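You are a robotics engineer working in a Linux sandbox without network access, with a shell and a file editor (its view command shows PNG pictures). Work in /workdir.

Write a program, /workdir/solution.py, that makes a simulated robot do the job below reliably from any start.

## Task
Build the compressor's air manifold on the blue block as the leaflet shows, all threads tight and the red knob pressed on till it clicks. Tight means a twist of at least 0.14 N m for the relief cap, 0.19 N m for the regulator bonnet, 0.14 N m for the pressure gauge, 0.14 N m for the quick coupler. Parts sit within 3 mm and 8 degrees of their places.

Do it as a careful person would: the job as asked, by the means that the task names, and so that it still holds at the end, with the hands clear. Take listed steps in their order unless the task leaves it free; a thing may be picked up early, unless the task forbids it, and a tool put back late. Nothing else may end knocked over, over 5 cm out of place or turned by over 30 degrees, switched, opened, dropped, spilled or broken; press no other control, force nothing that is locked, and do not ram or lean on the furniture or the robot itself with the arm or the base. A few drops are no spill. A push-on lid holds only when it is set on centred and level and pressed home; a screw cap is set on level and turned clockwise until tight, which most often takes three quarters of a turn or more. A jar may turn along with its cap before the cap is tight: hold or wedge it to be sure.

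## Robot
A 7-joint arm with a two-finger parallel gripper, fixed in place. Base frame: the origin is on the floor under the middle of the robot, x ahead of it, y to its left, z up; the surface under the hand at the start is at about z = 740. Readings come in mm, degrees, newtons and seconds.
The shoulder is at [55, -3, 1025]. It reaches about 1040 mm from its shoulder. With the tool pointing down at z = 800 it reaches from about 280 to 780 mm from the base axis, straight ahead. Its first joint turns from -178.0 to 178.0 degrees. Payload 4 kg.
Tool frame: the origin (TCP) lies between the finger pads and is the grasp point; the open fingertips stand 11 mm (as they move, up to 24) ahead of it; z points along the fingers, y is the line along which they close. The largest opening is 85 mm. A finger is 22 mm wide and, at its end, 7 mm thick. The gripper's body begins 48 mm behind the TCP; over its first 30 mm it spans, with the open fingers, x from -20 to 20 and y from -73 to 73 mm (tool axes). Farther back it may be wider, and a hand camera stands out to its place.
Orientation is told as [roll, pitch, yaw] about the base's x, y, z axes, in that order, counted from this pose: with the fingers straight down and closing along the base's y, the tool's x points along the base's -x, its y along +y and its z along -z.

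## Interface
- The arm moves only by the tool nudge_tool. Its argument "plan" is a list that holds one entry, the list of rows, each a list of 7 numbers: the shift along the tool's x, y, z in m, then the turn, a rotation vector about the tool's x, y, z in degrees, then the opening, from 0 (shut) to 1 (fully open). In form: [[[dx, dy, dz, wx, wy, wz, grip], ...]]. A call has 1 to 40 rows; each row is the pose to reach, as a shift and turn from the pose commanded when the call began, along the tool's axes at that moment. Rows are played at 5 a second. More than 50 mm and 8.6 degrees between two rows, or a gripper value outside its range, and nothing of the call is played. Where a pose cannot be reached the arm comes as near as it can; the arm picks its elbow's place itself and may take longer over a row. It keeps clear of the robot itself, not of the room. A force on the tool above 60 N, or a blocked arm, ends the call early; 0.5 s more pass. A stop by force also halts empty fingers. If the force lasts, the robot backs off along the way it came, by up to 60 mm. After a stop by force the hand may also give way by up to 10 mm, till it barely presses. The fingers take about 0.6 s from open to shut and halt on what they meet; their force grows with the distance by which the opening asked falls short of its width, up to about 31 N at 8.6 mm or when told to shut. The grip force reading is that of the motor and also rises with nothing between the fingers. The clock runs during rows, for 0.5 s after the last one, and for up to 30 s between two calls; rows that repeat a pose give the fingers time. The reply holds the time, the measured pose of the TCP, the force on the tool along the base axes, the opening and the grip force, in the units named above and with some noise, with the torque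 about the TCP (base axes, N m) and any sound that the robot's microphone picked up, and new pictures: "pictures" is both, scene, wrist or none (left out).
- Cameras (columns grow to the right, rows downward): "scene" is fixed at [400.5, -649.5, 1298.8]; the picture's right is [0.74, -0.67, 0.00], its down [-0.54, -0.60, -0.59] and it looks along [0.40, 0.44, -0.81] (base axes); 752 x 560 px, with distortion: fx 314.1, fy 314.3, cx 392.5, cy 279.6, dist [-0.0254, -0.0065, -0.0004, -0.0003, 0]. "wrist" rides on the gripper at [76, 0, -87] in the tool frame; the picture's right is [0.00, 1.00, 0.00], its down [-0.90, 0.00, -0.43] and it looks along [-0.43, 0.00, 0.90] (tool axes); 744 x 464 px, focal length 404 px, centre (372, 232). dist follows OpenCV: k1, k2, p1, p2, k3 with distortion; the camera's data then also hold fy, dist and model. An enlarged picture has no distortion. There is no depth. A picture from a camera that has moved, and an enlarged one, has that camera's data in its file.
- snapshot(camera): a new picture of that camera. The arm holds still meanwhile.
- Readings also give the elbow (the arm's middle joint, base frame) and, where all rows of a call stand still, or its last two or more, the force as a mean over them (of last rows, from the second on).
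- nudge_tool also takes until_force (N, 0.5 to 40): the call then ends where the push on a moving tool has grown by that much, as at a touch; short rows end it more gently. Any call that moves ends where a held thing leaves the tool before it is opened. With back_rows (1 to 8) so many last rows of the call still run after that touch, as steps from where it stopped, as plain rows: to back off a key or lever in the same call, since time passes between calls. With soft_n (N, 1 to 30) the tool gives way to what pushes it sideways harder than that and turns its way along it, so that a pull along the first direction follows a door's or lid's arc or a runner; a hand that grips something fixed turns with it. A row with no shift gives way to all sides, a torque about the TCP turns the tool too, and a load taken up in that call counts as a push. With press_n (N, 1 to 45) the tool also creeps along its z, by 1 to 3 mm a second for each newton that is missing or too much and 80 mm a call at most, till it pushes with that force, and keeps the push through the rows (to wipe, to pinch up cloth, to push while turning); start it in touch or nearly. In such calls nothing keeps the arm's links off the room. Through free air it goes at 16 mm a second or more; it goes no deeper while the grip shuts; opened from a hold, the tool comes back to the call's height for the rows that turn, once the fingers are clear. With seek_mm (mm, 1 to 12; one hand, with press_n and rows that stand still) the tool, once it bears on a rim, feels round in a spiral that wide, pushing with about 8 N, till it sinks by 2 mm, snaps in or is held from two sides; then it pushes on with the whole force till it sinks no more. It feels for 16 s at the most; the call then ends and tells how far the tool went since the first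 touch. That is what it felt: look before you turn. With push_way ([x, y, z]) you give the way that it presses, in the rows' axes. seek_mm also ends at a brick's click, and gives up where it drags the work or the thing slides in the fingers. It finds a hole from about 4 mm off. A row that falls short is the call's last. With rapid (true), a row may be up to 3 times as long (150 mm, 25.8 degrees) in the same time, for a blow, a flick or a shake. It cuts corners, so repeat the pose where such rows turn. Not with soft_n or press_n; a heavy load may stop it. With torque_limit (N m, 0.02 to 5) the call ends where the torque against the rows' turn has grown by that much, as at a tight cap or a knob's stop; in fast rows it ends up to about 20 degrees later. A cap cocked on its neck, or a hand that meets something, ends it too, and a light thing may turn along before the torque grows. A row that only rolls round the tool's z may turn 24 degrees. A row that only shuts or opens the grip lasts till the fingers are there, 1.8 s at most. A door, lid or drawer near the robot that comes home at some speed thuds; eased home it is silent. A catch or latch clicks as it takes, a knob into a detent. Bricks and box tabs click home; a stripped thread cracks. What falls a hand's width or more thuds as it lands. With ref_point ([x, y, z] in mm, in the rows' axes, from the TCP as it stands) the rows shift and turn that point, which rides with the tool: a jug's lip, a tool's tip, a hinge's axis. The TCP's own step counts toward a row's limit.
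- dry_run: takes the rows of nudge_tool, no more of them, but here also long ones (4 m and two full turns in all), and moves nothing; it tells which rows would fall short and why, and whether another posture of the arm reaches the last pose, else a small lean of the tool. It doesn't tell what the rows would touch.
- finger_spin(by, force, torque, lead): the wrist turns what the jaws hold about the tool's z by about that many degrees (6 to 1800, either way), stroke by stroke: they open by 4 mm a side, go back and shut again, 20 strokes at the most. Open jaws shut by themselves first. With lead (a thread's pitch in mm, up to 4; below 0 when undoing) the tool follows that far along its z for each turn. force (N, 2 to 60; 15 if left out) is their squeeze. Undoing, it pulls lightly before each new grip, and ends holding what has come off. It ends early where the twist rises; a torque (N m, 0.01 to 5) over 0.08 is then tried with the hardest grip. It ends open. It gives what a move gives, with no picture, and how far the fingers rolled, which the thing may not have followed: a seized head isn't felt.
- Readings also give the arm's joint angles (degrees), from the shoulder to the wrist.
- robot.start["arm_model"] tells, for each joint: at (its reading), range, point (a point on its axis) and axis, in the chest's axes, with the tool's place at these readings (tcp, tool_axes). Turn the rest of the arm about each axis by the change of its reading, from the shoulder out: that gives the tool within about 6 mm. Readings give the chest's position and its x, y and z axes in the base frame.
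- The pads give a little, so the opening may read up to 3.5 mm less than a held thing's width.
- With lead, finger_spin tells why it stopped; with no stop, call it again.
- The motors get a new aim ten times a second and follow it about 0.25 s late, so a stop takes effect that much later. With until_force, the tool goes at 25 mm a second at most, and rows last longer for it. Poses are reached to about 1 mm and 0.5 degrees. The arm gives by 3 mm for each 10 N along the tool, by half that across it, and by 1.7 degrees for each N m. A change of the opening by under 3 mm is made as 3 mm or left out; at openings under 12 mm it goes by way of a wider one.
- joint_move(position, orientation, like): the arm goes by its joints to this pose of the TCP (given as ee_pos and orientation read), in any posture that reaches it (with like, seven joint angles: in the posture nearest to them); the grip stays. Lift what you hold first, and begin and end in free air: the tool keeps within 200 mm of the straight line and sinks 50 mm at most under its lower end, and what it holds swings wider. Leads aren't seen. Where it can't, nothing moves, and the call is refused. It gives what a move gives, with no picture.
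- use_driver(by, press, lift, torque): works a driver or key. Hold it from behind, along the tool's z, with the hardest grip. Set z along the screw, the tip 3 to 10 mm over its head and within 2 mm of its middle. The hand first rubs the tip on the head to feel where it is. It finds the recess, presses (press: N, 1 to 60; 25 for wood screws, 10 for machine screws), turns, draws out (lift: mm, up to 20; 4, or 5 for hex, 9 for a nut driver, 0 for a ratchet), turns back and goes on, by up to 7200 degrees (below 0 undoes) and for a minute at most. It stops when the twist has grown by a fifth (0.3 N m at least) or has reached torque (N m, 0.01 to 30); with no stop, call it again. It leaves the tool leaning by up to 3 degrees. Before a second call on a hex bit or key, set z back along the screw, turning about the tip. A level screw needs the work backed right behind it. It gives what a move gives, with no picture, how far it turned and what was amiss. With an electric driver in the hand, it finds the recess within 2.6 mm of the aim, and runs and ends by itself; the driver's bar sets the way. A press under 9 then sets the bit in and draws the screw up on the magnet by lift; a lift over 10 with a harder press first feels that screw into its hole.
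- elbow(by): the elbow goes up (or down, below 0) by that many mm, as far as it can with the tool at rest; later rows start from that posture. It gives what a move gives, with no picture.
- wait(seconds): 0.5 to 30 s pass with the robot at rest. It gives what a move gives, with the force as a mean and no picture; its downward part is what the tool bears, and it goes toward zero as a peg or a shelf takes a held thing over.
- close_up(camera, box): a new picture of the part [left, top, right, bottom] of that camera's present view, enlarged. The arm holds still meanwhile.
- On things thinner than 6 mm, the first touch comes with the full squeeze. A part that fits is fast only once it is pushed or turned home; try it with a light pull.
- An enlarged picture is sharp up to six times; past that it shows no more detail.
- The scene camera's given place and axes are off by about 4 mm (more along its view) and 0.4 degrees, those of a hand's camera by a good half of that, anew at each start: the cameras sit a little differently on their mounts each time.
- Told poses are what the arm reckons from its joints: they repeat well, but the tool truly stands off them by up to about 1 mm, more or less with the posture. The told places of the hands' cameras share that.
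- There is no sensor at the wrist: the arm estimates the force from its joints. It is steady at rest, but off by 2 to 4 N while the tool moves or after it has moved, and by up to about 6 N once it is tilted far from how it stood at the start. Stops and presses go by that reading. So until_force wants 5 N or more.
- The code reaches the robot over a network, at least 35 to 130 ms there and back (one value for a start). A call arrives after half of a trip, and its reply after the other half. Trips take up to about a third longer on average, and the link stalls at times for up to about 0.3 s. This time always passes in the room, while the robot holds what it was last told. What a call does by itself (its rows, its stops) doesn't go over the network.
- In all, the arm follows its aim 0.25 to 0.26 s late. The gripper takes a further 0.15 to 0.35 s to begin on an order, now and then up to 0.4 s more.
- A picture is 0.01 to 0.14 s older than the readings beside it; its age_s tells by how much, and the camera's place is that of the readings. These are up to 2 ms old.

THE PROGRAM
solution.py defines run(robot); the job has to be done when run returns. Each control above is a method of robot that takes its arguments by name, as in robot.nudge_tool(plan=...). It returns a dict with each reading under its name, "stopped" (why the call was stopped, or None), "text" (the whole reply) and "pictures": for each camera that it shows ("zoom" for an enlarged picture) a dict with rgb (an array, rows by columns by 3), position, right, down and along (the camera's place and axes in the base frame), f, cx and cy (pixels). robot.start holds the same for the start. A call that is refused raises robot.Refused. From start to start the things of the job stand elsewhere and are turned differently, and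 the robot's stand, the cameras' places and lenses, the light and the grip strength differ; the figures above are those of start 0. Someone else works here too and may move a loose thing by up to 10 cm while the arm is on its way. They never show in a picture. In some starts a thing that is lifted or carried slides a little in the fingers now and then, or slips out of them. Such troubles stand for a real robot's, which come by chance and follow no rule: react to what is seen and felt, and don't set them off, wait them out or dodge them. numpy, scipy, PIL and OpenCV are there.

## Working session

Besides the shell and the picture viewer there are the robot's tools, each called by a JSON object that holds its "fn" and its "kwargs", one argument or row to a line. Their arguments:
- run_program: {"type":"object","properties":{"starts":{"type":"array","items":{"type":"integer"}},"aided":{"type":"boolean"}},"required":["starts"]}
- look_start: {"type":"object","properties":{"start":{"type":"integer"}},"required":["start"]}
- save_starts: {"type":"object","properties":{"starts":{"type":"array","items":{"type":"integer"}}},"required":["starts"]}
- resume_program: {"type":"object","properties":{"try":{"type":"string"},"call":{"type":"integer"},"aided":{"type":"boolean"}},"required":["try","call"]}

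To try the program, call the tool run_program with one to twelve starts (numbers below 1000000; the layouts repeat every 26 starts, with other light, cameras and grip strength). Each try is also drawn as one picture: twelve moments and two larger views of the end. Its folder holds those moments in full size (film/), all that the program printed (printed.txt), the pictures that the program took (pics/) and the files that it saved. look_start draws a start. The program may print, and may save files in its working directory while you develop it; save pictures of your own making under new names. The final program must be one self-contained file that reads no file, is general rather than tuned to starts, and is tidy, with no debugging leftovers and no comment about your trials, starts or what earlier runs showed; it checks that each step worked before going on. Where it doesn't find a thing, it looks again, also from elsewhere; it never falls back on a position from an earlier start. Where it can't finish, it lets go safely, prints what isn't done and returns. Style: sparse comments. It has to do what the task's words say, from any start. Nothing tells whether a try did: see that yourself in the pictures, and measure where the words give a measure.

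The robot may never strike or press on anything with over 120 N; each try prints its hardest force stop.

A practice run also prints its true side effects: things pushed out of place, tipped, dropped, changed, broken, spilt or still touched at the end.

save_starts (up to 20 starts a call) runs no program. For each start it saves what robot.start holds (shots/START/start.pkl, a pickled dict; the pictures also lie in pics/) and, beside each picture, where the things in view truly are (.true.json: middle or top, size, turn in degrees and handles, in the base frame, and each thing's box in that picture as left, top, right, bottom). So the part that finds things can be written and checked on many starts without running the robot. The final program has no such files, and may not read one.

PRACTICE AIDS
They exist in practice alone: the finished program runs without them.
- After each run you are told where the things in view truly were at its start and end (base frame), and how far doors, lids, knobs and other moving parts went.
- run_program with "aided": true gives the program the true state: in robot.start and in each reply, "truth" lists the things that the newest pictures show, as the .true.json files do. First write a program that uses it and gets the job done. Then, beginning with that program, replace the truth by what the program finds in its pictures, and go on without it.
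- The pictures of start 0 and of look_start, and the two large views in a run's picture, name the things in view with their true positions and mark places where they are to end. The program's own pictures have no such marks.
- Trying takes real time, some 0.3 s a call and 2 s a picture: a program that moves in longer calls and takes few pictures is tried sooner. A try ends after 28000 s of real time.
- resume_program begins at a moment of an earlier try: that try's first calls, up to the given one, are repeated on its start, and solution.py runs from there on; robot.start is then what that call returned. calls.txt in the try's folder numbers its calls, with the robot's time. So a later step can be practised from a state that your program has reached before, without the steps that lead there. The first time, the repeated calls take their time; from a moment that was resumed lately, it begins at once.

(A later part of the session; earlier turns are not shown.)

```bash
cd /workdir && cat src/05_hand.py src/30_arm.py src/40_plan.py
```

```text
# ---------------------------------------------------------------- the gripper's shape

def tip_ahead(gap):
    return 10.2 + 57.15 * (np.sqrt(1 - ((gap / 2 - 5) / 57.15) ** 2) - 0.755)


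def finger_bars(gap):
    """One finger's links as bars in the tool's yz plane: both ends, half thickness, half width along x."""
    y, z = gap / 2, tip_ahead(gap)
    knuckle = np.interp(gap, (0, 43, 85), (55, 61, 62)), np.interp(gap, (0, 43, 85), (-63, -75, -87))
    return [((y + 3.5, z - 3.5), (y + 3.5, z - 34), 3.5, 11.0),
            ((y + 9.5, z - 9.5), (y + 9.5, z - 40), 3.5, 7.5),
            ((y + 8, z - 45), (y + 25.5, z - 51), 6.5, 14.0),
            ((y + 7.5, z - 44), (13, -77), 6.0, 19.5),
            ((y + 25.5, z - 51), knuckle, 6.5, 14.0)]


def finger_links(gap, grow=0.0, step=1e3):
    """Points on each link of both fingers, in the tool frame."""
    links = []
    for start, end, thick, wide in finger_bars(gap):
        start, end = np.array([0, *start]), np.array([0, *end])
        along, length = unit(end - start), norm(end - start)
        thick, wide = thick + grow, wide + grow
        grid = lattice(span(-wide, wide, step), (-thick, thick), span(-thick, length + thick, step))
        points = start + grid @ np.array([X, np.cross(along, X), along])
        links += [points, points * [1, -1, 1]]
    return links



def box_faces(spans, step):
    points = lattice(*(span(low, high, step) for low, high in spans))
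    return points[((points == points.min(0)) | (points == points.max(0))).any(1)]


@lru_cache(maxsize=None)
def hand_cloud(gap):
    """Points on the hand and wrist in the tool frame, and the room that each needs."""
    links = finger_links(gap, step=4.5)
    boxes = [((-15, 15), (-24, 24), (-70, -49)), ((-20, 20), (-42, 42), (-102, -72)), ((-55, -33), (-18, 18), (-118, -84)),
             ((38, 97), (-22, 22), (-118, -83)), ((38, 78), (-44, 44), (-166, -138))]
    groups = [(np.vstack(links[:4]), 0.8), (np.vstack(links[4:]), 2.5), (box_faces(boxes[0], 5), 2.5)]
    groups += [(box_faces(box, 9), 5.0) for box in boxes[1:]]
    groups += [(circle(Z * z, 40, 24)[0], 6.0) for z in span(-95, -165, 12)]
    groups += [(circle(Z * z, 50, 20)[0], 12.0) for z in span(-185, -WRIST - 50, 20)]
    return np.vstack([points for points, _ in groups]), np.concatenate([np.full(len(points), need) for points, need in groups])


def fingertip_cloud(gap):
    z = tip_ahead(gap)
    half = np.vstack([lattice(span(-11, 11, 7.5), (gap / 2, gap / 2 + 7), (z, z - 14)),
                      lattice((-7.5, 0, 7.5), (gap / 2 + 13,), (z - 6, z - 20))])
    return np.vstack([half, half * [1, -1, 1]])

# ---------------------------------------------------------------- the arm

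def split_lean(frame):
    """A tool frame as its lean from straight down (a rotation vector) and its yaw."""
    axis = np.cross(-Z, frame[:, 2])
    lean = unit(axis) * angle_between(-Z, frame[:, 2])
    return lean, float(yaw_of((rotation(-lean) @ frame @ TOOL_DOWN)[:, 0]))


def between(start, end, step, turn=8.4):
    """Poses in even steps after the start, up to the end."""
    shift, spin = end[0] - start[0], rotation_vector(start[1].T @ end[1])
    count = int(max(1, np.ceil(norm(shift) / step), np.ceil(norm(spin) / turn)))
    return [(start[0] + shift * k / count, start[1] @ rotation(spin * k / count)) for k in range(1, count + 1)]


class Arm:
    def __init__(self, robot):
        self.robot = robot
        self.clicked, self.failed = False, []
        self.read(robot.start)
        self.sync()
        self.opening = min(self.gap, 85.0)
        self.mount = np.zeros(6)
        points = np.array(robot.start['arm_model']['point'])
        self.shoulder = robot.start['chest position'] + np.append(points[0, :2], points[1, 2])

    def read(self, reply):
        self.at = np.array(reply['ee_pos'], float)
        self.frame = Rotation.from_euler('xyz', reply['orientation'], degrees=True).as_matrix() @ TOOL_DOWN
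        self.gap = reply['finger_gap']
        self.joints = np.array(reply['joint angles'], float)
        self.force = np.array(reply.get('mean force', reply['contact_force']), float)
        self.twist = reply['ft_torque'][2]
        self.clicked |= any(word in line for line in reply['text'].split('\n') if line.startswith('heard') for word in ('snap', 'click'))
        return reply

    @property
    def flipped(self):
        """Whether the wrist is bent the wrong way, which leaves it little range."""
        return self.joints[5] < 0

    def sync(self):
        """Counts further rows from the measured pose."""
        self.aim, self.aim_frame = self.at.copy(), self.frame.copy()

    def rows(self, poses, openings):
        rows, last = [], np.zeros(3)
        for (at, frame), opening in zip(poses, openings):
            turn = rotation_vector(self.aim_frame.T @ frame)
            last = min(turn, turn - 360 * unit(turn), key=lambda turn: norm(turn - last))
            rows.append([float(v) for v in (*((at - self.aim) @ self.aim_frame / 1000), *last, np.clip(opening / 85, 0, 1))])
        return rows

    def play(self, poses, openings=None, **options):
        """Runs the poses as rows; gives the reason if the call was stopped."""
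        openings = openings or [self.opening] * len(poses)
        reply = self.read(self.robot.nudge_tool(plan=[self.rows(poses, openings)], **options))
        self.aim, self.aim_frame, self.opening = poses[-1][0].copy(), poses[-1][1], openings[-1]
        if reply['stopped']:
            self.sync()
        return reply['stopped']

    def off(self, at, frame):
        return max(norm(at - self.at), 2 * norm(rotation_vector(self.frame.T @ frame)))

    def follow(self, poses, step=48.0, **options):
        starts = [(self.aim, self.aim_frame)] + poses
        poses = [pose for start, end in zip(starts, poses) for pose in between(start, end, step)]
        for k in range(0, len(poses), 20):
            stopped = self.play(poses[k:k + 20], **options)
            if stopped:
                return stopped

    def move(self, at, frame=None, step=45.0, rest=0, **options):
        return self.follow([(at, self.aim_frame if frame is None else frame)] * (1 + rest), step, **options)

    def settle(self, at, frame):
        """Takes out what the arm stands off the pose."""
        for _ in range(3):
            if norm(at - self.at) < 0.25 and norm(rotation_vector(self.frame.T @ frame)) < 0.25:
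                break
            self.sync()
            self.move(at, frame, rest=1)

    def roll(self, angle):
        """Poses that turn the tool clockwise about its own axis, and a last one at rest."""
        count = int(max(1, np.ceil(abs(angle) / 22)))
        return [(self.aim, self.aim_frame @ rotation(Z * angle * min(1, k / count))) for k in range(1, count + 2)]

    def grip(self, opening):
        self.play([(self.aim, self.aim_frame)] * 2, [opening] * 2)

    def posture(self, at, frame):
        """With the elbow up: the wrist's distance from the shoulder, and the last three joints."""
        tool = frame[..., 2]
        wrist = at - WRIST * tool - self.shoulder
        stretch, way = norm(wrist)[..., None], unit(wrist)
        side = unit(np.cross(Z, way))
        along = (UPPER_ARM ** 2 - FOREARM ** 2 + stretch ** 2) / (2 * stretch)
        forearm = wrist - way * along - np.cross(way, side) * np.sqrt(over(UPPER_ARM ** 2, along ** 2))
        hinge = unit(np.cross(forearm, tool))
        roll = np.degrees(np.arctan2(dot(hinge, frame[..., 0]), -dot(hinge, frame[..., 1])))
        return stretch[..., 0], angle_between(side, hinge), angle_between(forearm, tool), roll

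    def ceiling(self, at, frame):
        """The greatest height that the tool reaches over these places."""
        wrist = at - WRIST * frame[..., 2] - self.shoulder
        return at[..., 2] - wrist[..., 2] + np.sqrt(over(726 ** 2, norm(wrist[..., :2]) ** 2))

    def strain(self, at, frame):
        """How awkward the poses are for the arm; from 10 on they are out of reach."""
        stretch, twist, bend, roll = self.posture(at, frame)
        terms = (over(stretch, 660) / 66, over(340, stretch) / 65, over(twist, 60) / 55,
                 over(bend, 96) / 16, over(40, bend) / 24, over(abs(roll), 60) / 100)
        return sum(np.where(term < 1, term ** 2, 10 * term) for term in terms)

    def swing(self, start, end, roll):
        """Poses from start to end that turn the way the last joint's range allows; roll is that joint at the start."""
        (lean0, yaw0), (lean1, yaw1) = split_lean(start[1]), split_lean(end[1])
        bearings = yaw_of(np.array([start[0], end[0]]) - self.shoulder)
        turn = self.posture(*end)[3] - roll + wrap(bearings[1] - bearings[0])
        turn += wrap(yaw1 - yaw0 - turn)
        count = int(max(1, np.ceil(norm(end[0] - start[0]) / 45), np.ceil((abs(turn) + norm(lean1 - lean0)) / 8.3)))
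        return [(start[0] + (end[0] - start[0]) * k, rotation(lean0 + (lean1 - lean0) * k) @ tool_frame(yaw0 + turn * k))
                for k in np.arange(1, count + 1) / count]

    def look(self, target=None, half=None):
        """The hand camera's picture, or the part of it that shows half mm round the target."""
        if target is None:
            picture = self.robot.snapshot(camera='wrist')['pictures']['wrist']
            self.lens = picture['f'], picture['cx'], picture['cy'], picture['rgb'].shape[1::-1]
            return View(picture, self.mount, self.gap)
        f, cx, cy, size = self.lens
        along = unit(CAMERA_ALONG)
        local = np.array([Y, np.cross(along, Y), along]) @ ((target - self.at) @ self.frame - CAMERA_AT) - self.mount[:3]
        size = np.array(size, float)
        box = size * np.clip(2 * half * f / local[2] / size[1], 1 / 6, 1)
        corner = np.clip(local[:2] / local[2] * f + [cx, cy] - box / 2, 0, size - box)
        reply = self.robot.close_up(camera='wrist', box=[int(round(v)) for v in (*corner, *(corner + box))])
        return View(reply['pictures']['zoom'], self.mount, self.gap)


def camera_pose(target, distance, frame):
    """The tool's pose that puts the target in the middle of the hand camera's picture."""
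    return target - frame @ (unit(CAMERA_ALONG) * distance + CAMERA_AT), frame



# ---------------------------------------------------------------- planning grasps

HOVER = 35.0


def clearance(bench, at, frame, gap, skip=(), held=None):
    """The least room to spare between the hand, with what it holds, and the bench; a list of poses gives a list."""
    points, need = hand_cloud(round(gap))
    points = np.asarray(at)[..., None, :] + points @ np.swapaxes(frame, -1, -2)
    spare = (np.minimum(bench.room(points, skip, 40.0), points[..., 2] - bench.table) - need).min(-1)
    if held is not None:
        points = np.asarray(at)[..., None, :] + np.vstack(held.clouds()) @ np.swapaxes(frame, -1, -2)
        spare = np.minimum(spare, np.minimum(bench.room(points, skip), points[..., 2] - bench.table).min(-1))
    return spare


class Grasp:
    """A pose of the tool at a part, the part's width there and how far the fingers open round it."""

    def __init__(self, part, at, frame, width, opening):
        self.at, self.frame, self.width, self.opening = at, frame, width, opening
        self.held = part.seen_from(at, frame)
        tips = at + fingertip_cloud(opening) @ frame.T
        self.hover = max(HOVER, np.vstack(part.clouds())[:, 2].max() + 6 - tips[:, 2].min())

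    def follow(self, part):
        """The tool's pose for the part in a slightly different place."""
        before = self.held.carried_to(self.at, self.frame)
        frame = turn_onto(before.axis, part.axis) @ self.frame
        return part.middle - frame @ self.held.middle, frame

    def poses_for(self, target):
        """Poses of the tool, all round the vertical, that put the part's middle and tilt at the target's."""
        level = Y if abs(self.held.axis[1]) < 0.7 else X
        own = frame_along(self.held.axis, level)
        across = heading(np.arange(0, 360, 15.0))
        if 30 < target.tilt < 150:
            across = unit(np.cross(Z, target.axis)) * [[1], [-1]]
        frames = np.array([frame_along(target.axis, way) @ own.T for way in across])
        return target.middle - frames @ self.held.middle, frames


def turn_onto(a, b):
    return rotation(unit(np.cross(a, b)) * angle_between(a, b))


def grip_point(part):
    return part.at(part.kind.tips) + Z * tip_ahead(part.kind.width)


def top_grasps(part):
    """Poses straight along an upright part's axis."""
    frames = np.array([tool_frame(yaw) for yaw in range(0, 360, 10)])
    return [(np.tile(grip_point(part), (len(frames), 1)), frames, part.kind.width, np.zeros(len(frames)))]


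def side_grasps(part, tilt, shortest=17.5):
    """Poses with the pads on one step of the part, from which the part can be turned to the given tilt."""
    kind, choices = part.kind, []
    slants = np.arange(-180, 180, 7.5 if tilt < 45 else 15)
    slants = slants[abs(abs(slants) - tilt) < 63]
    spins = np.arange(0, 360, 15.0) if abs(part.axis[2]) > 0.8 else np.add.outer((90, 270), (0, -10, 10, -20, 20, -32, 32)).ravel()
    for step, (low, high, radius) in enumerate(zip(kind.bottoms, kind.tops, kind.radii)):
        if step != kind.hold and high - low < shortest:
            continue
        places = lattice(span(low + 4, high - 1, 2.5 if kind.length < 30 else 6), (0, -3.5, 3.5, -7, 7), (2.5, 4.5, 7, 11))
        slant, spin, index = lattice(slants, spins, range(len(places))).T
        closing = heading(spin) @ frame_along(part.axis, Z).T
        angle = np.radians(slant)[:, None]
        along = np.sin(angle) * np.cross(closing, part.axis) - np.cos(angle) * part.axis
        down = along[:, 2] < -0.45
        (height, aside, depth), slant, closing, along = places[index[down].astype(int)].T, slant[down], closing[down], along[down]
        frames = np.stack([np.cross(closing, along), closing, along], -1)
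        tip = tip_ahead(2 * radius)
        ats = part.at(height[:, None]) - aside[:, None] * frames[..., 0] - (tip - depth)[:, None] * along
        line = np.arange(low + 0.5, high)
        touch = (part.at(line[:, None]) - ats[:, None]) @ frames
        on_pad = (abs(touch[..., 0]) < 10) & (abs(touch[..., 2] - tip + 18) < 17)
        length = on_pad.sum(1)
        overhang = abs((on_pad * line).sum(1) / np.maximum(length, 1) - kind.length / 2)
        inset = np.minimum(11 - abs(touch[..., 0]), tip - touch[..., 2]).max(1)
        cost = over(min(14, high - low), length) / 4 + 10 * (length < 5) + overhang / 25 + abs(aside) / 7
        cost += over(min(8, 0.6 * radius), inset) / 1.5
        cost += ((abs(slant) - tilt) / 50) ** 2 + 3 * abs(closing[:, 2]) + (step != kind.hold) / 4
        if tilt < 45:
            lowest = (ats + tip * along - part.foot) @ part.axis - 11 * abs(frames[..., 0] @ part.axis)
            cost += over(1.5, lowest) / 2 + 10 * (lowest < -1.7)
        choices.append((ats, frames, 2 * radius, cost))
    return choices


def end_grasps(part):
    """Poses with a pad on each end face of a lying part."""
    side, lean, aside, depth = lattice((-1, 1), span(-48, 48, 12), (0, -3, 3, -6, 6), (1, 3, 5, 8, 12)).T
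    closing = side[:, None] * part.axis
    along = heading(lean + 180) @ frame_along(part.axis, Z).T
    frames = np.stack([np.cross(closing, along), closing, along], -1)
    width = part.kind.length
    ats = part.middle - aside[:, None] * frames[..., 0] - (tip_ahead(width) - depth)[:, None] * along
    return [(ats, frames, width, 4 + abs(aside) / 3 + over(8, depth) / 3)] if 60 < part.tilt < 120 else []


def pinches(part):
    """Poses with the pads on the part's outermost points along any level line, which is enough to drag it."""
    points, choices = np.vstack(part.clouds()), []
    lean, aside, depth = lattice(span(-30, 30, 15), span(-9, 9, 1.5), (2, 5)).T
    for closing in heading(np.arange(0, 360, 7.5)):
        reach = points @ closing
        ends = np.array([points[reach < reach.min() + 0.3].mean(0), points[reach > reach.max() - 0.3].mean(0)])
        width, skew = np.ptp(reach), angle_between(ends[1] - ends[0], closing)
        if width < 80 and skew < 30:
            along = heading(lean + 180) @ frame_along(closing, Z).T
            frames = np.stack([np.cross(closing, along), np.tile(closing, (len(along), 1)), along], -1)
            ats = ends.mean(0) - aside[:, None] * frames[..., 0] - (tip_ahead(width) - depth)[:, None] * along
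            touch = (ends - ats[:, None]) @ frames
            inset = np.minimum(11 - abs(touch[..., 0]), tip_ahead(width) - touch[..., 2]).min(1)
            choices.append((ats, frames, width, skew / 12 + over(5, inset) / 2 + 10 * (inset < 1)))
    return choices


def drag_way(part, grasp, bench):
    """The shift along the table that takes the gripped part farthest from all else, if any gains room."""
    outline, ways = np.vstack(part.clouds()), heading(np.arange(0, 360, 15.0)) * 40
    paths = ways[:, None] * span(0, 1, 0.15)[:, None]
    room = bench.room(outline + paths[:, :, None], [part], 60.0).min(-1)
    for index in np.argsort(-room[:, -1]):
        if (room[index, -1] > room[index, 0] + 6 and room[index].min() > room[index, 0] - 0.3
                and clearance(bench, grasp.at + paths[index], grasp.frame, grasp.width, [part]).min() > 0
                and way_clear(bench, grasp.at + ways[index], grasp.frame, grasp, [part])):
            return ways[index]


def grasps(part, choices, bench, arm):
    """Yields those of the poses that the hand can take, the best first."""
    skip, ranked = [part], []
    for ats, frames, width, cost in choices:
        cost = cost + np.maximum(arm.strain(ats, frames), arm.strain(ats + Z * 55, frames)) + (angle_between(frames[..., 2], -Z) / 55) ** 2
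        cost += angle_between(frames[..., 0] * [1, 1, 0], arm.frame[:, 0] * [1, 1, 0]) / 600
        for failed in arm.failed:
            cost += 2 * (norm(ats - failed.at) < 8) * (abs(frames[..., 1] @ failed.frame[:, 1]) > 0.97)
        keep = np.argsort(cost)[:min(5000, (cost < 10).sum())]
        for opening in {min(85.0, max(15.0, width + extra)) for extra in (12, 7, 4)} if len(keep) else ():
            tips = np.vstack([fingertip_cloud(opening), fingertip_cloud(width)[::2]])
            points = ats[keep, None] + tips @ np.swapaxes(frames[keep], 1, 2)
            room, height = bench.room(points, skip, 10.0).min(1), points[..., 2].min(1) - bench.table
            total = cost[keep] + 8 / np.maximum(room, 0.5) + 2.5 / np.maximum(height, 0.5) + 6 / (opening - width)
            ranked += [(total[k], ats[keep[k]], frames[keep[k]], width, opening) for k in np.nonzero((room > 0.8) & (height > 1.2))[0]]
    for cost, *pose in sorted(ranked, key=lambda entry: entry[0])[:500]:
        grasp = Grasp(part, *pose)
        if fits_round(grasp) and way_clear(bench, grasp.at, grasp.frame, grasp, skip):
            grasp.cost = cost
            yield grasp


def fits_round(grasp):
    """Whether only the pads meet the part, on the way down to it and when they shut."""
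    points = hand_cloud(round(grasp.width + 1.5))[0]
    near = points[points[:, 2] > -75]
    if grasp.held.distance(near).min() < 0.2:
        return False
    points = hand_cloud(round(grasp.opening))[0]
    near = points[points[:, 2] > -75] + span(0, HOVER, 7)[:, None, None] * grasp.frame[2]
    return grasp.held.distance(near).min() > min(2.5, 0.4 * (grasp.opening - grasp.width))


def way_clear(bench, at, frame, grasp, skip):
    """Whether the hand has room at the pose, shut and open, and straight above it."""
    if clearance(bench, at, frame, grasp.opening, skip) < 0 or clearance(bench, at, frame, grasp.width, skip) < 0:
        return False
    return clearance(bench, at + np.array([8, 18, HOVER, 50, 70])[:, None] * Z, frame, grasp.opening, skip).min() > 0


def placing(grasp, target, bench, arm, skip):
    """The easiest frame of the tool that puts the held part on the target."""
    ats, frames = grasp.poses_for(target)
    cost = arm.strain(ats, frames) + arm.strain(ats + Z * HOVER, frames) + 10 * (frames[:, 2, 2] > -0.4)
    cost += angle_between(frames[..., 1] * [1, 1, 0], grasp.frame[:, 1] * [1, 1, 0]) / 600
    for index in np.argsort(cost):
        if cost[index] < 10 and way_clear(bench, ats[index], frames[index], grasp, skip):
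            return frames[index]


def route(bench, arm, at, frame, held=None):
    """The lowest path up, across and down to the pose that stays clear of everything."""
    home = bench.block.place([0, 120, 0])
    detours = [], [(home, tool_frame(yaw_of(home - arm.shoulder) + 180))]
    best, best_spare = None, -np.inf
    for detour, rise in product(detours, (0, 25, 50, 90, 140, 200, 280)):
        level = max(arm.aim[2], at[2], bench.table + 40 + rise)
        stops = [(spot * [1, 1, 0] + Z * level, turned) for spot, turned in [(arm.aim, arm.aim_frame), *detour, (at, frame)]]
        across, roll = [], arm.joints[6]
        for start, end in zip(stops, stops[1:]):
            across += arm.swing(start, end, roll)
            roll = arm.posture(*end)[3]
        ats, frames = (np.array(column) for column in zip(stops[0], *across))
        ats[:, 2] = np.minimum(ats[:, 2], np.maximum(arm.ceiling(ats, frames), min(arm.aim[2], at[2])))
        stretch, _, bend, _ = arm.posture(ats, frames)
        path = list(zip(ats, frames))
        beyond = over(stretch, max(728, stretch[0])) + over(min(255, stretch[0]), stretch)
        beyond += over(bend, max(114, bend[0])) + over(min(18, bend[0], bend[-1]), bend) / 20
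        ats = np.vstack([ats, (ats[1:] + ats[:-1]) / 2])
        spare = clearance(bench, ats, np.vstack([frames, frames[1:]]), max(arm.gap, arm.opening), held=held)
        moved = np.minimum(norm(ats - arm.aim), norm(ats - at))
        spare = (spare - np.minimum(14, 0.3 * moved)).min() - 10 * beyond.max()
        if spare > best_spare:
            rising = path[:1] * 2 if path[0][0][2] > arm.aim[2] + 1 else []
            drop = path[-1][0][2] - at[2]
            sinking = [(at + Z * z, frame) for z in span(drop, 0, 40)] if drop > 1 else []
            best, best_spare = rising + path[1:] + sinking + [(at, frame)], spare
        if spare > 0:
            break
    if best_spare < -20:
        raise Trouble('no clear way for the arm')
    return best
```

```bash
cd /workdir && cat src/50_looking.py src/60_handling.py
```

```text
# ---------------------------------------------------------------- looking

class Watcher:
    """Moves the hand camera about and keeps the picture of the bench up to date."""

    def __init__(self, robot):
        self.robot, self.arm = robot, Arm(robot)
        self.bench, self.held = None, None
        self.mistakes, self.last_seen = [], {}
        self.dice = np.random.default_rng(0)

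    def go(self, at, frame):
        arm = self.arm
        for last_try in (False, False, True):
            if arm.flipped or last_try:
                self.unwind(self.bench.block.place([0, 170, 230]))
            arm.sync()
            if arm.follow(route(self.bench, arm, at, frame, self.held)):
                raise Trouble('the arm was stopped on its way')
            if arm.off(at, frame) < 4 and (last_try or not arm.flipped):
                return
            self.lift_elbow(0)
        raise Trouble('a pose is out of reach')

    def unwind(self, at):
        """Goes up and across to this place, high over the table, and takes the arm's usual posture there."""
        arm = self.arm
        arm.sync()
        arm.follow([(arm.aim * [1, 1, 0] + Z * at[2], arm.aim_frame), (at, arm.aim_frame)])
        bearing = float(yaw_of(at - arm.shoulder))
        orientation = Rotation.from_matrix(tool_frame(bearing + 180) @ TOOL_DOWN).as_euler('xyz', degrees=True)
        try:
            arm.read(self.robot.joint_move(position=at.tolist(), orientation=orientation.tolist(), like=[bearing, 20, 0, 90, 0, 70, 0]))
        except self.robot.Refused:
            self.lift_elbow(0)
        self.note('unwind', joints=arm.joints.round(), at=arm.at - at)

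    def fly(self, at, frame):
        """Goes straight to a pose high over the table."""
        arm = self.arm
        arm.sync()
        poses = arm.swing((arm.aim, arm.aim_frame), (at, frame), arm.joints[6])
        arm.follow(poses + poses[-1:])

    def lift_elbow(self, beyond=25):
        if abs(self.arm.joints[2]) > beyond:
            self.arm.read(self.robot.elbow(by=150))

    def locate_block(self):
        """A first guess of the block from the scene camera, or else from the hand's."""
        arm = self.arm
        views, bearings = [View(self.robot.start['pictures']['scene'])], list(range(-90, 91, 30))
        arm.look()
        arm.move(arm.aim * [1, 1, 0] + Z * 1060)
        if abs(wrap(arm.joints[0] - yaw_of(arm.at))) > 90 or arm.flipped:
            self.unwind(arm.aim)
        self.lift_elbow(10)
        while True:
            for view in views:
                block = spot_block(view)
                if block is not None:
                    return fit_block(block, [view], np.zeros(6), (10, 6, 4, 3), slack=(30, 30, 0.01, 10))[0]
            if not bearings:
                raise Trouble('the block is nowhere to be seen')
            bearing = bearings.pop(0)
            self.fly(heading(bearing) * 500 + Z * 1100, tool_frame(bearing + 180, 25))
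            views = [View(self.robot.snapshot(camera='scene')['pictures']['scene']), arm.look()]

    def stations(self, block):
        """Spots on the table to look at, along the block's near side and back along its far side."""
        side = 1 if (self.arm.at - block.centre) @ block.axes[:, 0] > 0 else -1
        return [block.place([x * side * np.sign(y), y, -BLOCK_HEIGHT]) for y in (100, -130) for x in (300, 100, -100, -300)]

    def survey(self):
        """Finds the block, the hand camera's error and all that stands round the block."""
        arm, block = self.arm, self.locate_block()
        views, close = [], []
        for spot, pitch in zip(self.stations(block), np.repeat((25, 31), 4)):
            self.fly(*camera_pose(spot, 390, tool_frame(block.yaw + 90, pitch)))
            views.append(arm.look())
        block = search_block(block, views)
        side = np.sign((arm.at - block.centre) @ block.axes[:, 0])
        for x, yaw, pitch in ((70, 170, 10), (-70, 90, -5), (-70, 0, 25), (70, 10, -10)):
            target = block.place(X * x * side)
            self.fly(*camera_pose(target, 270, tool_frame(block.yaw + yaw, pitch)))
            close.append(arm.look(target, 75))
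        block, mount, agree = calibrate(block, views, close)
        self.note('block', agree=agree)
        if agree < 0.3:
            raise Trouble('the block does not look as it should')
        arm.mount, self.bench = mount, Bench(block, views)
        add_parts(KINDS, self.spots(), self.bench, views)
        self.bench.map_others(self.bench.things())

    def spots(self):
        return self.bench.block.place(lattice(span(-450, 450, 3), span(-320, 300, 3), (0,)))

    def viewpoint(self, part, avoid=None, distances=(270, 320)):
        """A pose from which the hand camera sees all of the part from close by, not from near avoid."""
        arm, bench = self.arm, self.bench
        options = [camera_pose(part.middle, distance, tool_frame(yaw, pitch))
                   for yaw in range(0, 360, 20) for pitch in (0, 12, 25, 37, 48) for distance in distances]
        ats, frames = (np.array(column) for column in zip(*options))
        eyes = ats + frames @ CAMERA_AT
        cost = arm.strain(ats, frames) + norm(eyes - part.middle) / 150 + abs(angle_between(eyes - part.middle, Z) - 22) / 25
        cost += angle_between(frames[..., 0] * [1, 1, 0], arm.frame[:, 0] * [1, 1, 0]) / 150
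        if avoid is not None:
            cost += over(35, angle_between(eyes - part.middle, avoid - part.middle)) / 8
        outline = np.vstack(part.clouds(-1.0))
        for index in np.argsort(cost)[:40]:
            cost[index] += 6 * bench.hidden(eyes[index], outline, [part]).mean() - 100
        for index in np.argsort(cost):
            if clearance(bench, ats[index], frames[index], 85) > 12:
                return ats[index], frames[index]
        raise Trouble(f'there is no place to look at the {part.kind.name} from')

    def look_from(self, pose):
        self.lift_elbow()
        self.go(*pose)
        if self.arm.opening < 85:
            self.arm.grip(85)

    def missing(self):
        kinds = list(KINDS)
        for part in self.bench.loose + self.bench.fitted:
            kinds.remove(part.kind)
        return kinds

    def lose(self, part):
        self.last_seen[part.kind] = part.middle
        self.bench.loose = [other for other in self.bench.loose if other is not part]

    def take_stock(self, views, sure=None):
        """Strikes off the parts that are no longer in their places and looks for all that are missing."""
        bench = self.bench
        for part in bench.loose:
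            outline = np.vstack(part.clouds(-1.0))
            clear = [view for view in views if view.lookup(view.project(outline))[2].mean() > 0.9
                     and bench.hidden(view.at, outline, [part]).mean() < 0.3]
            if clear and part is not sure:
                share = judge(part, NO_SHIFT, clear, [bench.unexplained(view, [part]) for view in clear])[0][0]
                if share < 0.15 and refine(part, bench, clear, part)[1] < 0.35:
                    self.lose(part)
        if self.missing():
            spots = self.spots()
            spots = spots[np.any([view.lookup(view.project(spots))[2] for view in views], 0)]
            add_parts(self.missing(), spots, bench, views, self.mistakes)

    def search(self, kind):
        """Looks round the place where the part was last seen, then over the whole bench, each time from elsewhere."""
        bench = self.bench
        rounds = [[self.last_seen[kind]] * 2] * (kind in self.last_seen) + [self.stations(bench.block)]
        for spots in rounds:
            views = []
            for spot in spots:
                target = Part.standing(kind, (spot + self.dice.uniform(-50, 50, 3)) * [1, 1, 0] + Z * bench.table)
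                self.look_from(self.viewpoint(target, views[-1].at if views else None, (340, 380)))
                views.append(self.arm.look())
            self.take_stock(views)
            if any(part.kind is kind for part in bench.loose):
                return
        self.mistakes.clear()

    def inspect(self, part):
        """Looks at the part from close by, from a second side if in doubt; gives it as found, if it is there."""
        arm, bench = self.arm, self.bench
        views, found = [], part
        for enough in (1.5, 0.8):
            self.look_from(self.viewpoint(part, views[0].at if views else None))
            views.append(arm.look(found.middle, part.reach + 24))
            found, score, agree = recognise(part, bench, views)
            if score > enough or score < 0.5:
                break
        self.lose(part)
        if score > 0.8 and agree > 0.45:
            bench.loose.append(found)
            if bench.to_others(found.core).min() < 2:
                bench.map_others([found])
        else:
            self.mistakes.append((part, 35 if score > 0.8 else 8))
            found = None
        self.take_stock([arm.look()], found)
        return found

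    def next_of(self, kind):
        """The loose part of this kind that is nearest to standing in the open."""
        return min((part for part in self.bench.loose if part.kind is kind), default=None,
                   key=lambda part: 2 * part.tilt + norm(part.middle - self.bench.block.place(Y * 150)))

    def find(self, kind):
        """A loose part of this kind, freshly seen from close by."""
        for _ in range(6):
            part = self.next_of(kind)
            found = self.search(kind) if part is None else self.inspect(part)
            if found is not None:
                return found
        raise Trouble(f'the {kind.name} is nowhere to be seen')


# ---------------------------------------------------------------- handling parts

class Handler(Watcher):
    """Takes parts up, turns them over and sets them down."""

    def __init__(self, robot):
        super().__init__(robot)
        self.grasp = None

    def stages(self, part):
        """Free spots on the table between the robot and the block, the best first."""
        bench = self.bench
        local = lattice(span(-210, 210, 30), (130, 150, 170), (-BLOCK_HEIGHT,))
        spots = bench.block.place(local)
        room = np.full(len(spots), 150.0)
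        for other in bench.loose:
            if other is not part:
                room = np.minimum(room, norm((spots - other.middle) * [1, 1, 0]) - other.reach)
        return spots[np.argsort(abs(local[:, 0]) / 5 + abs(local[:, 1] - 150) / 2 - room)[:3]]

    def plan(self, part, choices, targets, most=np.inf):
        """The best grasp, target and frame of the tool at the target."""
        for count, grasp in enumerate(grasps(part, choices, self.bench, self.arm)):
            if count > 40 or grasp.cost > most:
                return None
            for target in targets:
                frame = placing(grasp, target, self.bench, self.arm, [part])
                if frame is not None:
                    return grasp, target, frame

    def plan_staging(self, part, choosy=True):
        """A move that stands the part up in the open or, if that is awkward or cannot be done, lays it down there."""
        kind, spots = part.kind, self.stages(part)
        tilt = kind.tilts[0]
        standing = [Part.standing(kind, spot + Z * drop) for drop in (0, 1.5, 3) for spot in spots[:2]]
        lying = [Part.resting(kind, spot, lying_axis(tilt, self.bench.block.yaw + yaw)) for spot in spots[:2] for yaw in (0, 180)]
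        plan = self.plan(part, top_grasps(part), standing[:2]) if part.tilt < 10 else None
        return (plan or self.plan(part, side_grasps(part, 0), standing, 6.5 if choosy else np.inf)
                or self.plan(part, side_grasps(part, tilt), lying) or self.plan(part, end_grasps(part), lying)
                or self.plan(part, side_grasps(part, tilt, shortest=7), lying))

    def grip(self, part, grasp):
        """Goes down round the part and shuts the fingers; gives the part as it was last seen."""
        arm, bench, name = self.arm, self.bench, part.kind.name
        above = grasp.at + Z * grasp.hover
        if clearance(bench, above + span(0, 60, 20)[:, None] * Z, grasp.frame, 85, [part]).min() < 3:
            arm.grip(grasp.opening)
        self.go(above, grasp.frame)
        arm.settle(above, grasp.frame)
        view = arm.look(part.middle, part.reach + 10)
        seen, agree = refine(part, bench, [view], part, (2, 1.5, 1, 0.7, 0.5))
        share = judge(seen, NO_SHIFT, [view], [bench.unexplained(view, [part])])[0][0]
        self.note('hover', share=share, agree=agree, part=part, seen=seen, view=view)
        if agree < 0.35 or agree + share < 0.5 or norm(seen.middle - part.middle) > 4:
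            raise Trouble(f'the {name} is not where it was')
        at, frame = grasp.follow(seen)
        arm.play([(at + Z * grasp.hover, frame)] * 3, [grasp.opening] * 3)
        if arm.move(at + Z * 4, frame, step=6, until_force=8):
            arm.failed.append(grasp)
            raise Trouble(f'the fingers met something at the {name}')
        arm.settle(at + Z * 4, frame)
        arm.move(at, frame, step=2, rest=1, until_force=8)
        arm.grip(0)
        return seen

    def pick(self, part, grasp):
        """Takes the part and lifts it a little."""
        arm, seen = self.arm, self.grip(part, grasp)
        if abs(arm.gap - grasp.width + 0.5) > 3:
            arm.failed.append(grasp)
            raise Trouble(f'the grip on the {part.kind.name} is wrong')
        held = seen.seen_from(arm.at, arm.frame)
        axis = held.axis * [1, 0, 1] if abs(held.axis[1]) < 0.7 else Y * held.axis[1]
        self.held, self.grasp = Part(part.kind, held.middle * [1, 0, 1], axis), grasp
        self.lose(part)
        arm.move(arm.aim + Z * 20, step=7, rest=1)
        self.check_hold()

    def note(self, *a, **k):
        pass

    def carried(self):
        return self.held.carried_to(self.arm.at, self.arm.frame)

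    def holding(self):
        return self.held is not None and self.arm.gap > 3.5

    def check_hold(self):
        if not self.holding():
            raise Trouble(f'the {self.held.kind.name} slipped out')

    def look_at_held(self):
        """Corrects the held part's place in the hand, where it may have slid down or tipped."""
        arm, part = self.arm, self.carried()
        self.check_hold()
        view = arm.look(part.middle, part.reach + 15)
        colours = [view.colours(self.bench.shade)]
        across = np.cross(arm.frame[:, 1], -Z)
        axes = frame_along(np.cross(across, arm.frame[:, 1]), across)
        pads = arm.at + arm.frame[:, 2] * (tip_ahead(arm.gap) - 5)
        # Only a tall part shows enough of itself to tell a shift along the pads from one down them.
        aside, doubt = (2.0, 0.3) if part.kind.length > 45 else (0.1 + 2 * norm(arm.frame[:2, 2]), 1.2)

        def best(tips, tipping):
            fits = []
            for slid, tip in lattice((0, 3, 6, 10), tips):
                seen, agree = fit_part(part.moved(axes[:, 2] * slid, axes[:, 1] * tip, pads), [view], (3, 2, 1.5, 1, 0.7, 0.5),
                                       (aside, 0.7, 2, 0.2, tipping, 0.2), axes, pivot=pads)
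                fits.append((seen, agree + judge(seen, NO_SHIFT, [view], colours)[0][0] - norm(seen.middle - part.middle) / 50))
            return max(fits, key=lambda fit: fit[1])

        (seen, score), (tipped, tipped_score) = best((0,), 0.05), best((0, -10, 10), 4)
        shift = (seen.middle - part.middle) @ axes
        seen = part.moved(axes @ (shift - np.clip(shift, (-doubt, 0, -1.2), (doubt, 0, 1.2))))
        if angle_between(tipped.axis, part.axis) > 4 and tipped_score > score + 0.3:
            seen = tipped
        self.note('held', view=view, part=part, seen=seen, shift=shift, tipped=tipped, scores=(score, tipped_score))
        self.held = seen.seen_from(arm.at, arm.frame)

    def pose_for(self, target, frame):
        """The tool's pose, as near this frame as may be, that puts the held part on the target."""
        frame = turn_onto(frame @ self.held.axis, target.axis) @ frame
        return target.middle - frame @ self.held.middle, frame

    def release(self, opening, rise=HOVER):
        arm = self.arm
        self.held = None
        arm.grip(opening)
        arm.move(arm.aim + Z * rise, step=9, rest=1)

    def set_down(self, target, frame):
        arm = self.arm
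        at, frame = self.pose_for(target, frame)
        self.go(at + Z * 18, frame)
        self.look_at_held()
        at, frame = self.pose_for(target, frame)
        arm.settle(at + Z * 15, frame)
        arm.move(at + Z * 4, step=3, until_force=8) or arm.move(at - Z * 1.5, step=0.8, rest=1, until_force=5)
        self.check_hold()
        self.bench.loose.append(Part.resting(target.kind, target.middle * [1, 1, 0] + Z * self.bench.table, target.axis))
        self.release(self.grasp.opening, self.grasp.hover)

    def carry(self, part, choosy=True):
        """Brings the part nearer to standing in the open; whether there was a way to."""
        plan = self.plan_staging(part, choosy)
        if plan:
            self.pick(part, plan[0])
            self.set_down(*plan[1:])
        return bool(plan)

    def drag(self, part):
        """Slides the part away from what hems it in; whether there was a way to."""
        arm = self.arm
        for grasp in islice(grasps(part, pinches(part), self.bench, arm), 30):
            way = drag_way(part, grasp, self.bench)
            if way is not None:
                self.grip(part, grasp)
                start = arm.at
                arm.move(arm.aim + way + Z, step=3, rest=1, until_force=10)
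                self.note('drag', way=way, width=grasp.width, gap=arm.gap, went=arm.at - start)
                self.lose(part)
                self.bench.loose.append(part.moved((arm.at - start) * [1, 1, 0]))
                self.release(grasp.opening, grasp.hover)
                return True
        return False

    def in_the_way(self, part):
        """The loose parts round this one, the nearest first, and whether it could be taken without them."""
        bench = self.bench
        loose, near = bench.loose, [other for other in bench.loose if other is not part and norm(other.middle - part.middle) < 130]
        bench.loose = [other for other in loose if other not in near]
        to_blame = bool(near and self.plan_staging(part))
        bench.loose = loose
        return sorted(near, key=lambda other: other.distance(part.core).min()), to_blame

    def stage(self, part, choosy=True):
        """Carries the part into the open; if it is hemmed in, takes a neighbour away or drags it free."""
        if self.carry(part, choosy):
            return
        neighbours, to_blame = self.in_the_way(part)
        if not to_blame and self.drag(part):
            return
        for other in neighbours:
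            other = other in self.bench.loose and self.inspect(other)
            if other and (self.carry(other) or self.drag(other)):
                return
        if not (part in self.bench.loose and self.drag(part)):
            raise Trouble(f'there is no way to take the {part.kind.name}')

    def free_hand(self):
        """After a trouble: sets down what the hand still holds and lifts the hand clear."""
        arm = self.arm
        if self.holding():
            part = self.carried()
            axis = Z if part.tilt < 45 else lying_axis(part.kind.tilts[0], yaw_of(part.axis))
            try:
                arm.move(arm.at + Z * 20, step=7)
                return self.set_down(Part.resting(part.kind, self.stages(None)[0], axis), arm.frame)
            except Trouble:
                if self.holding():
                    arm.move(arm.aim * [1, 1, 0] + Z * self.bench.table, step=2, until_force=6)
        if self.held is not None:
            self.last_seen[self.held.kind] = self.carried().middle
        self.release(max(arm.opening, min(85.0, arm.gap + 8)))
```

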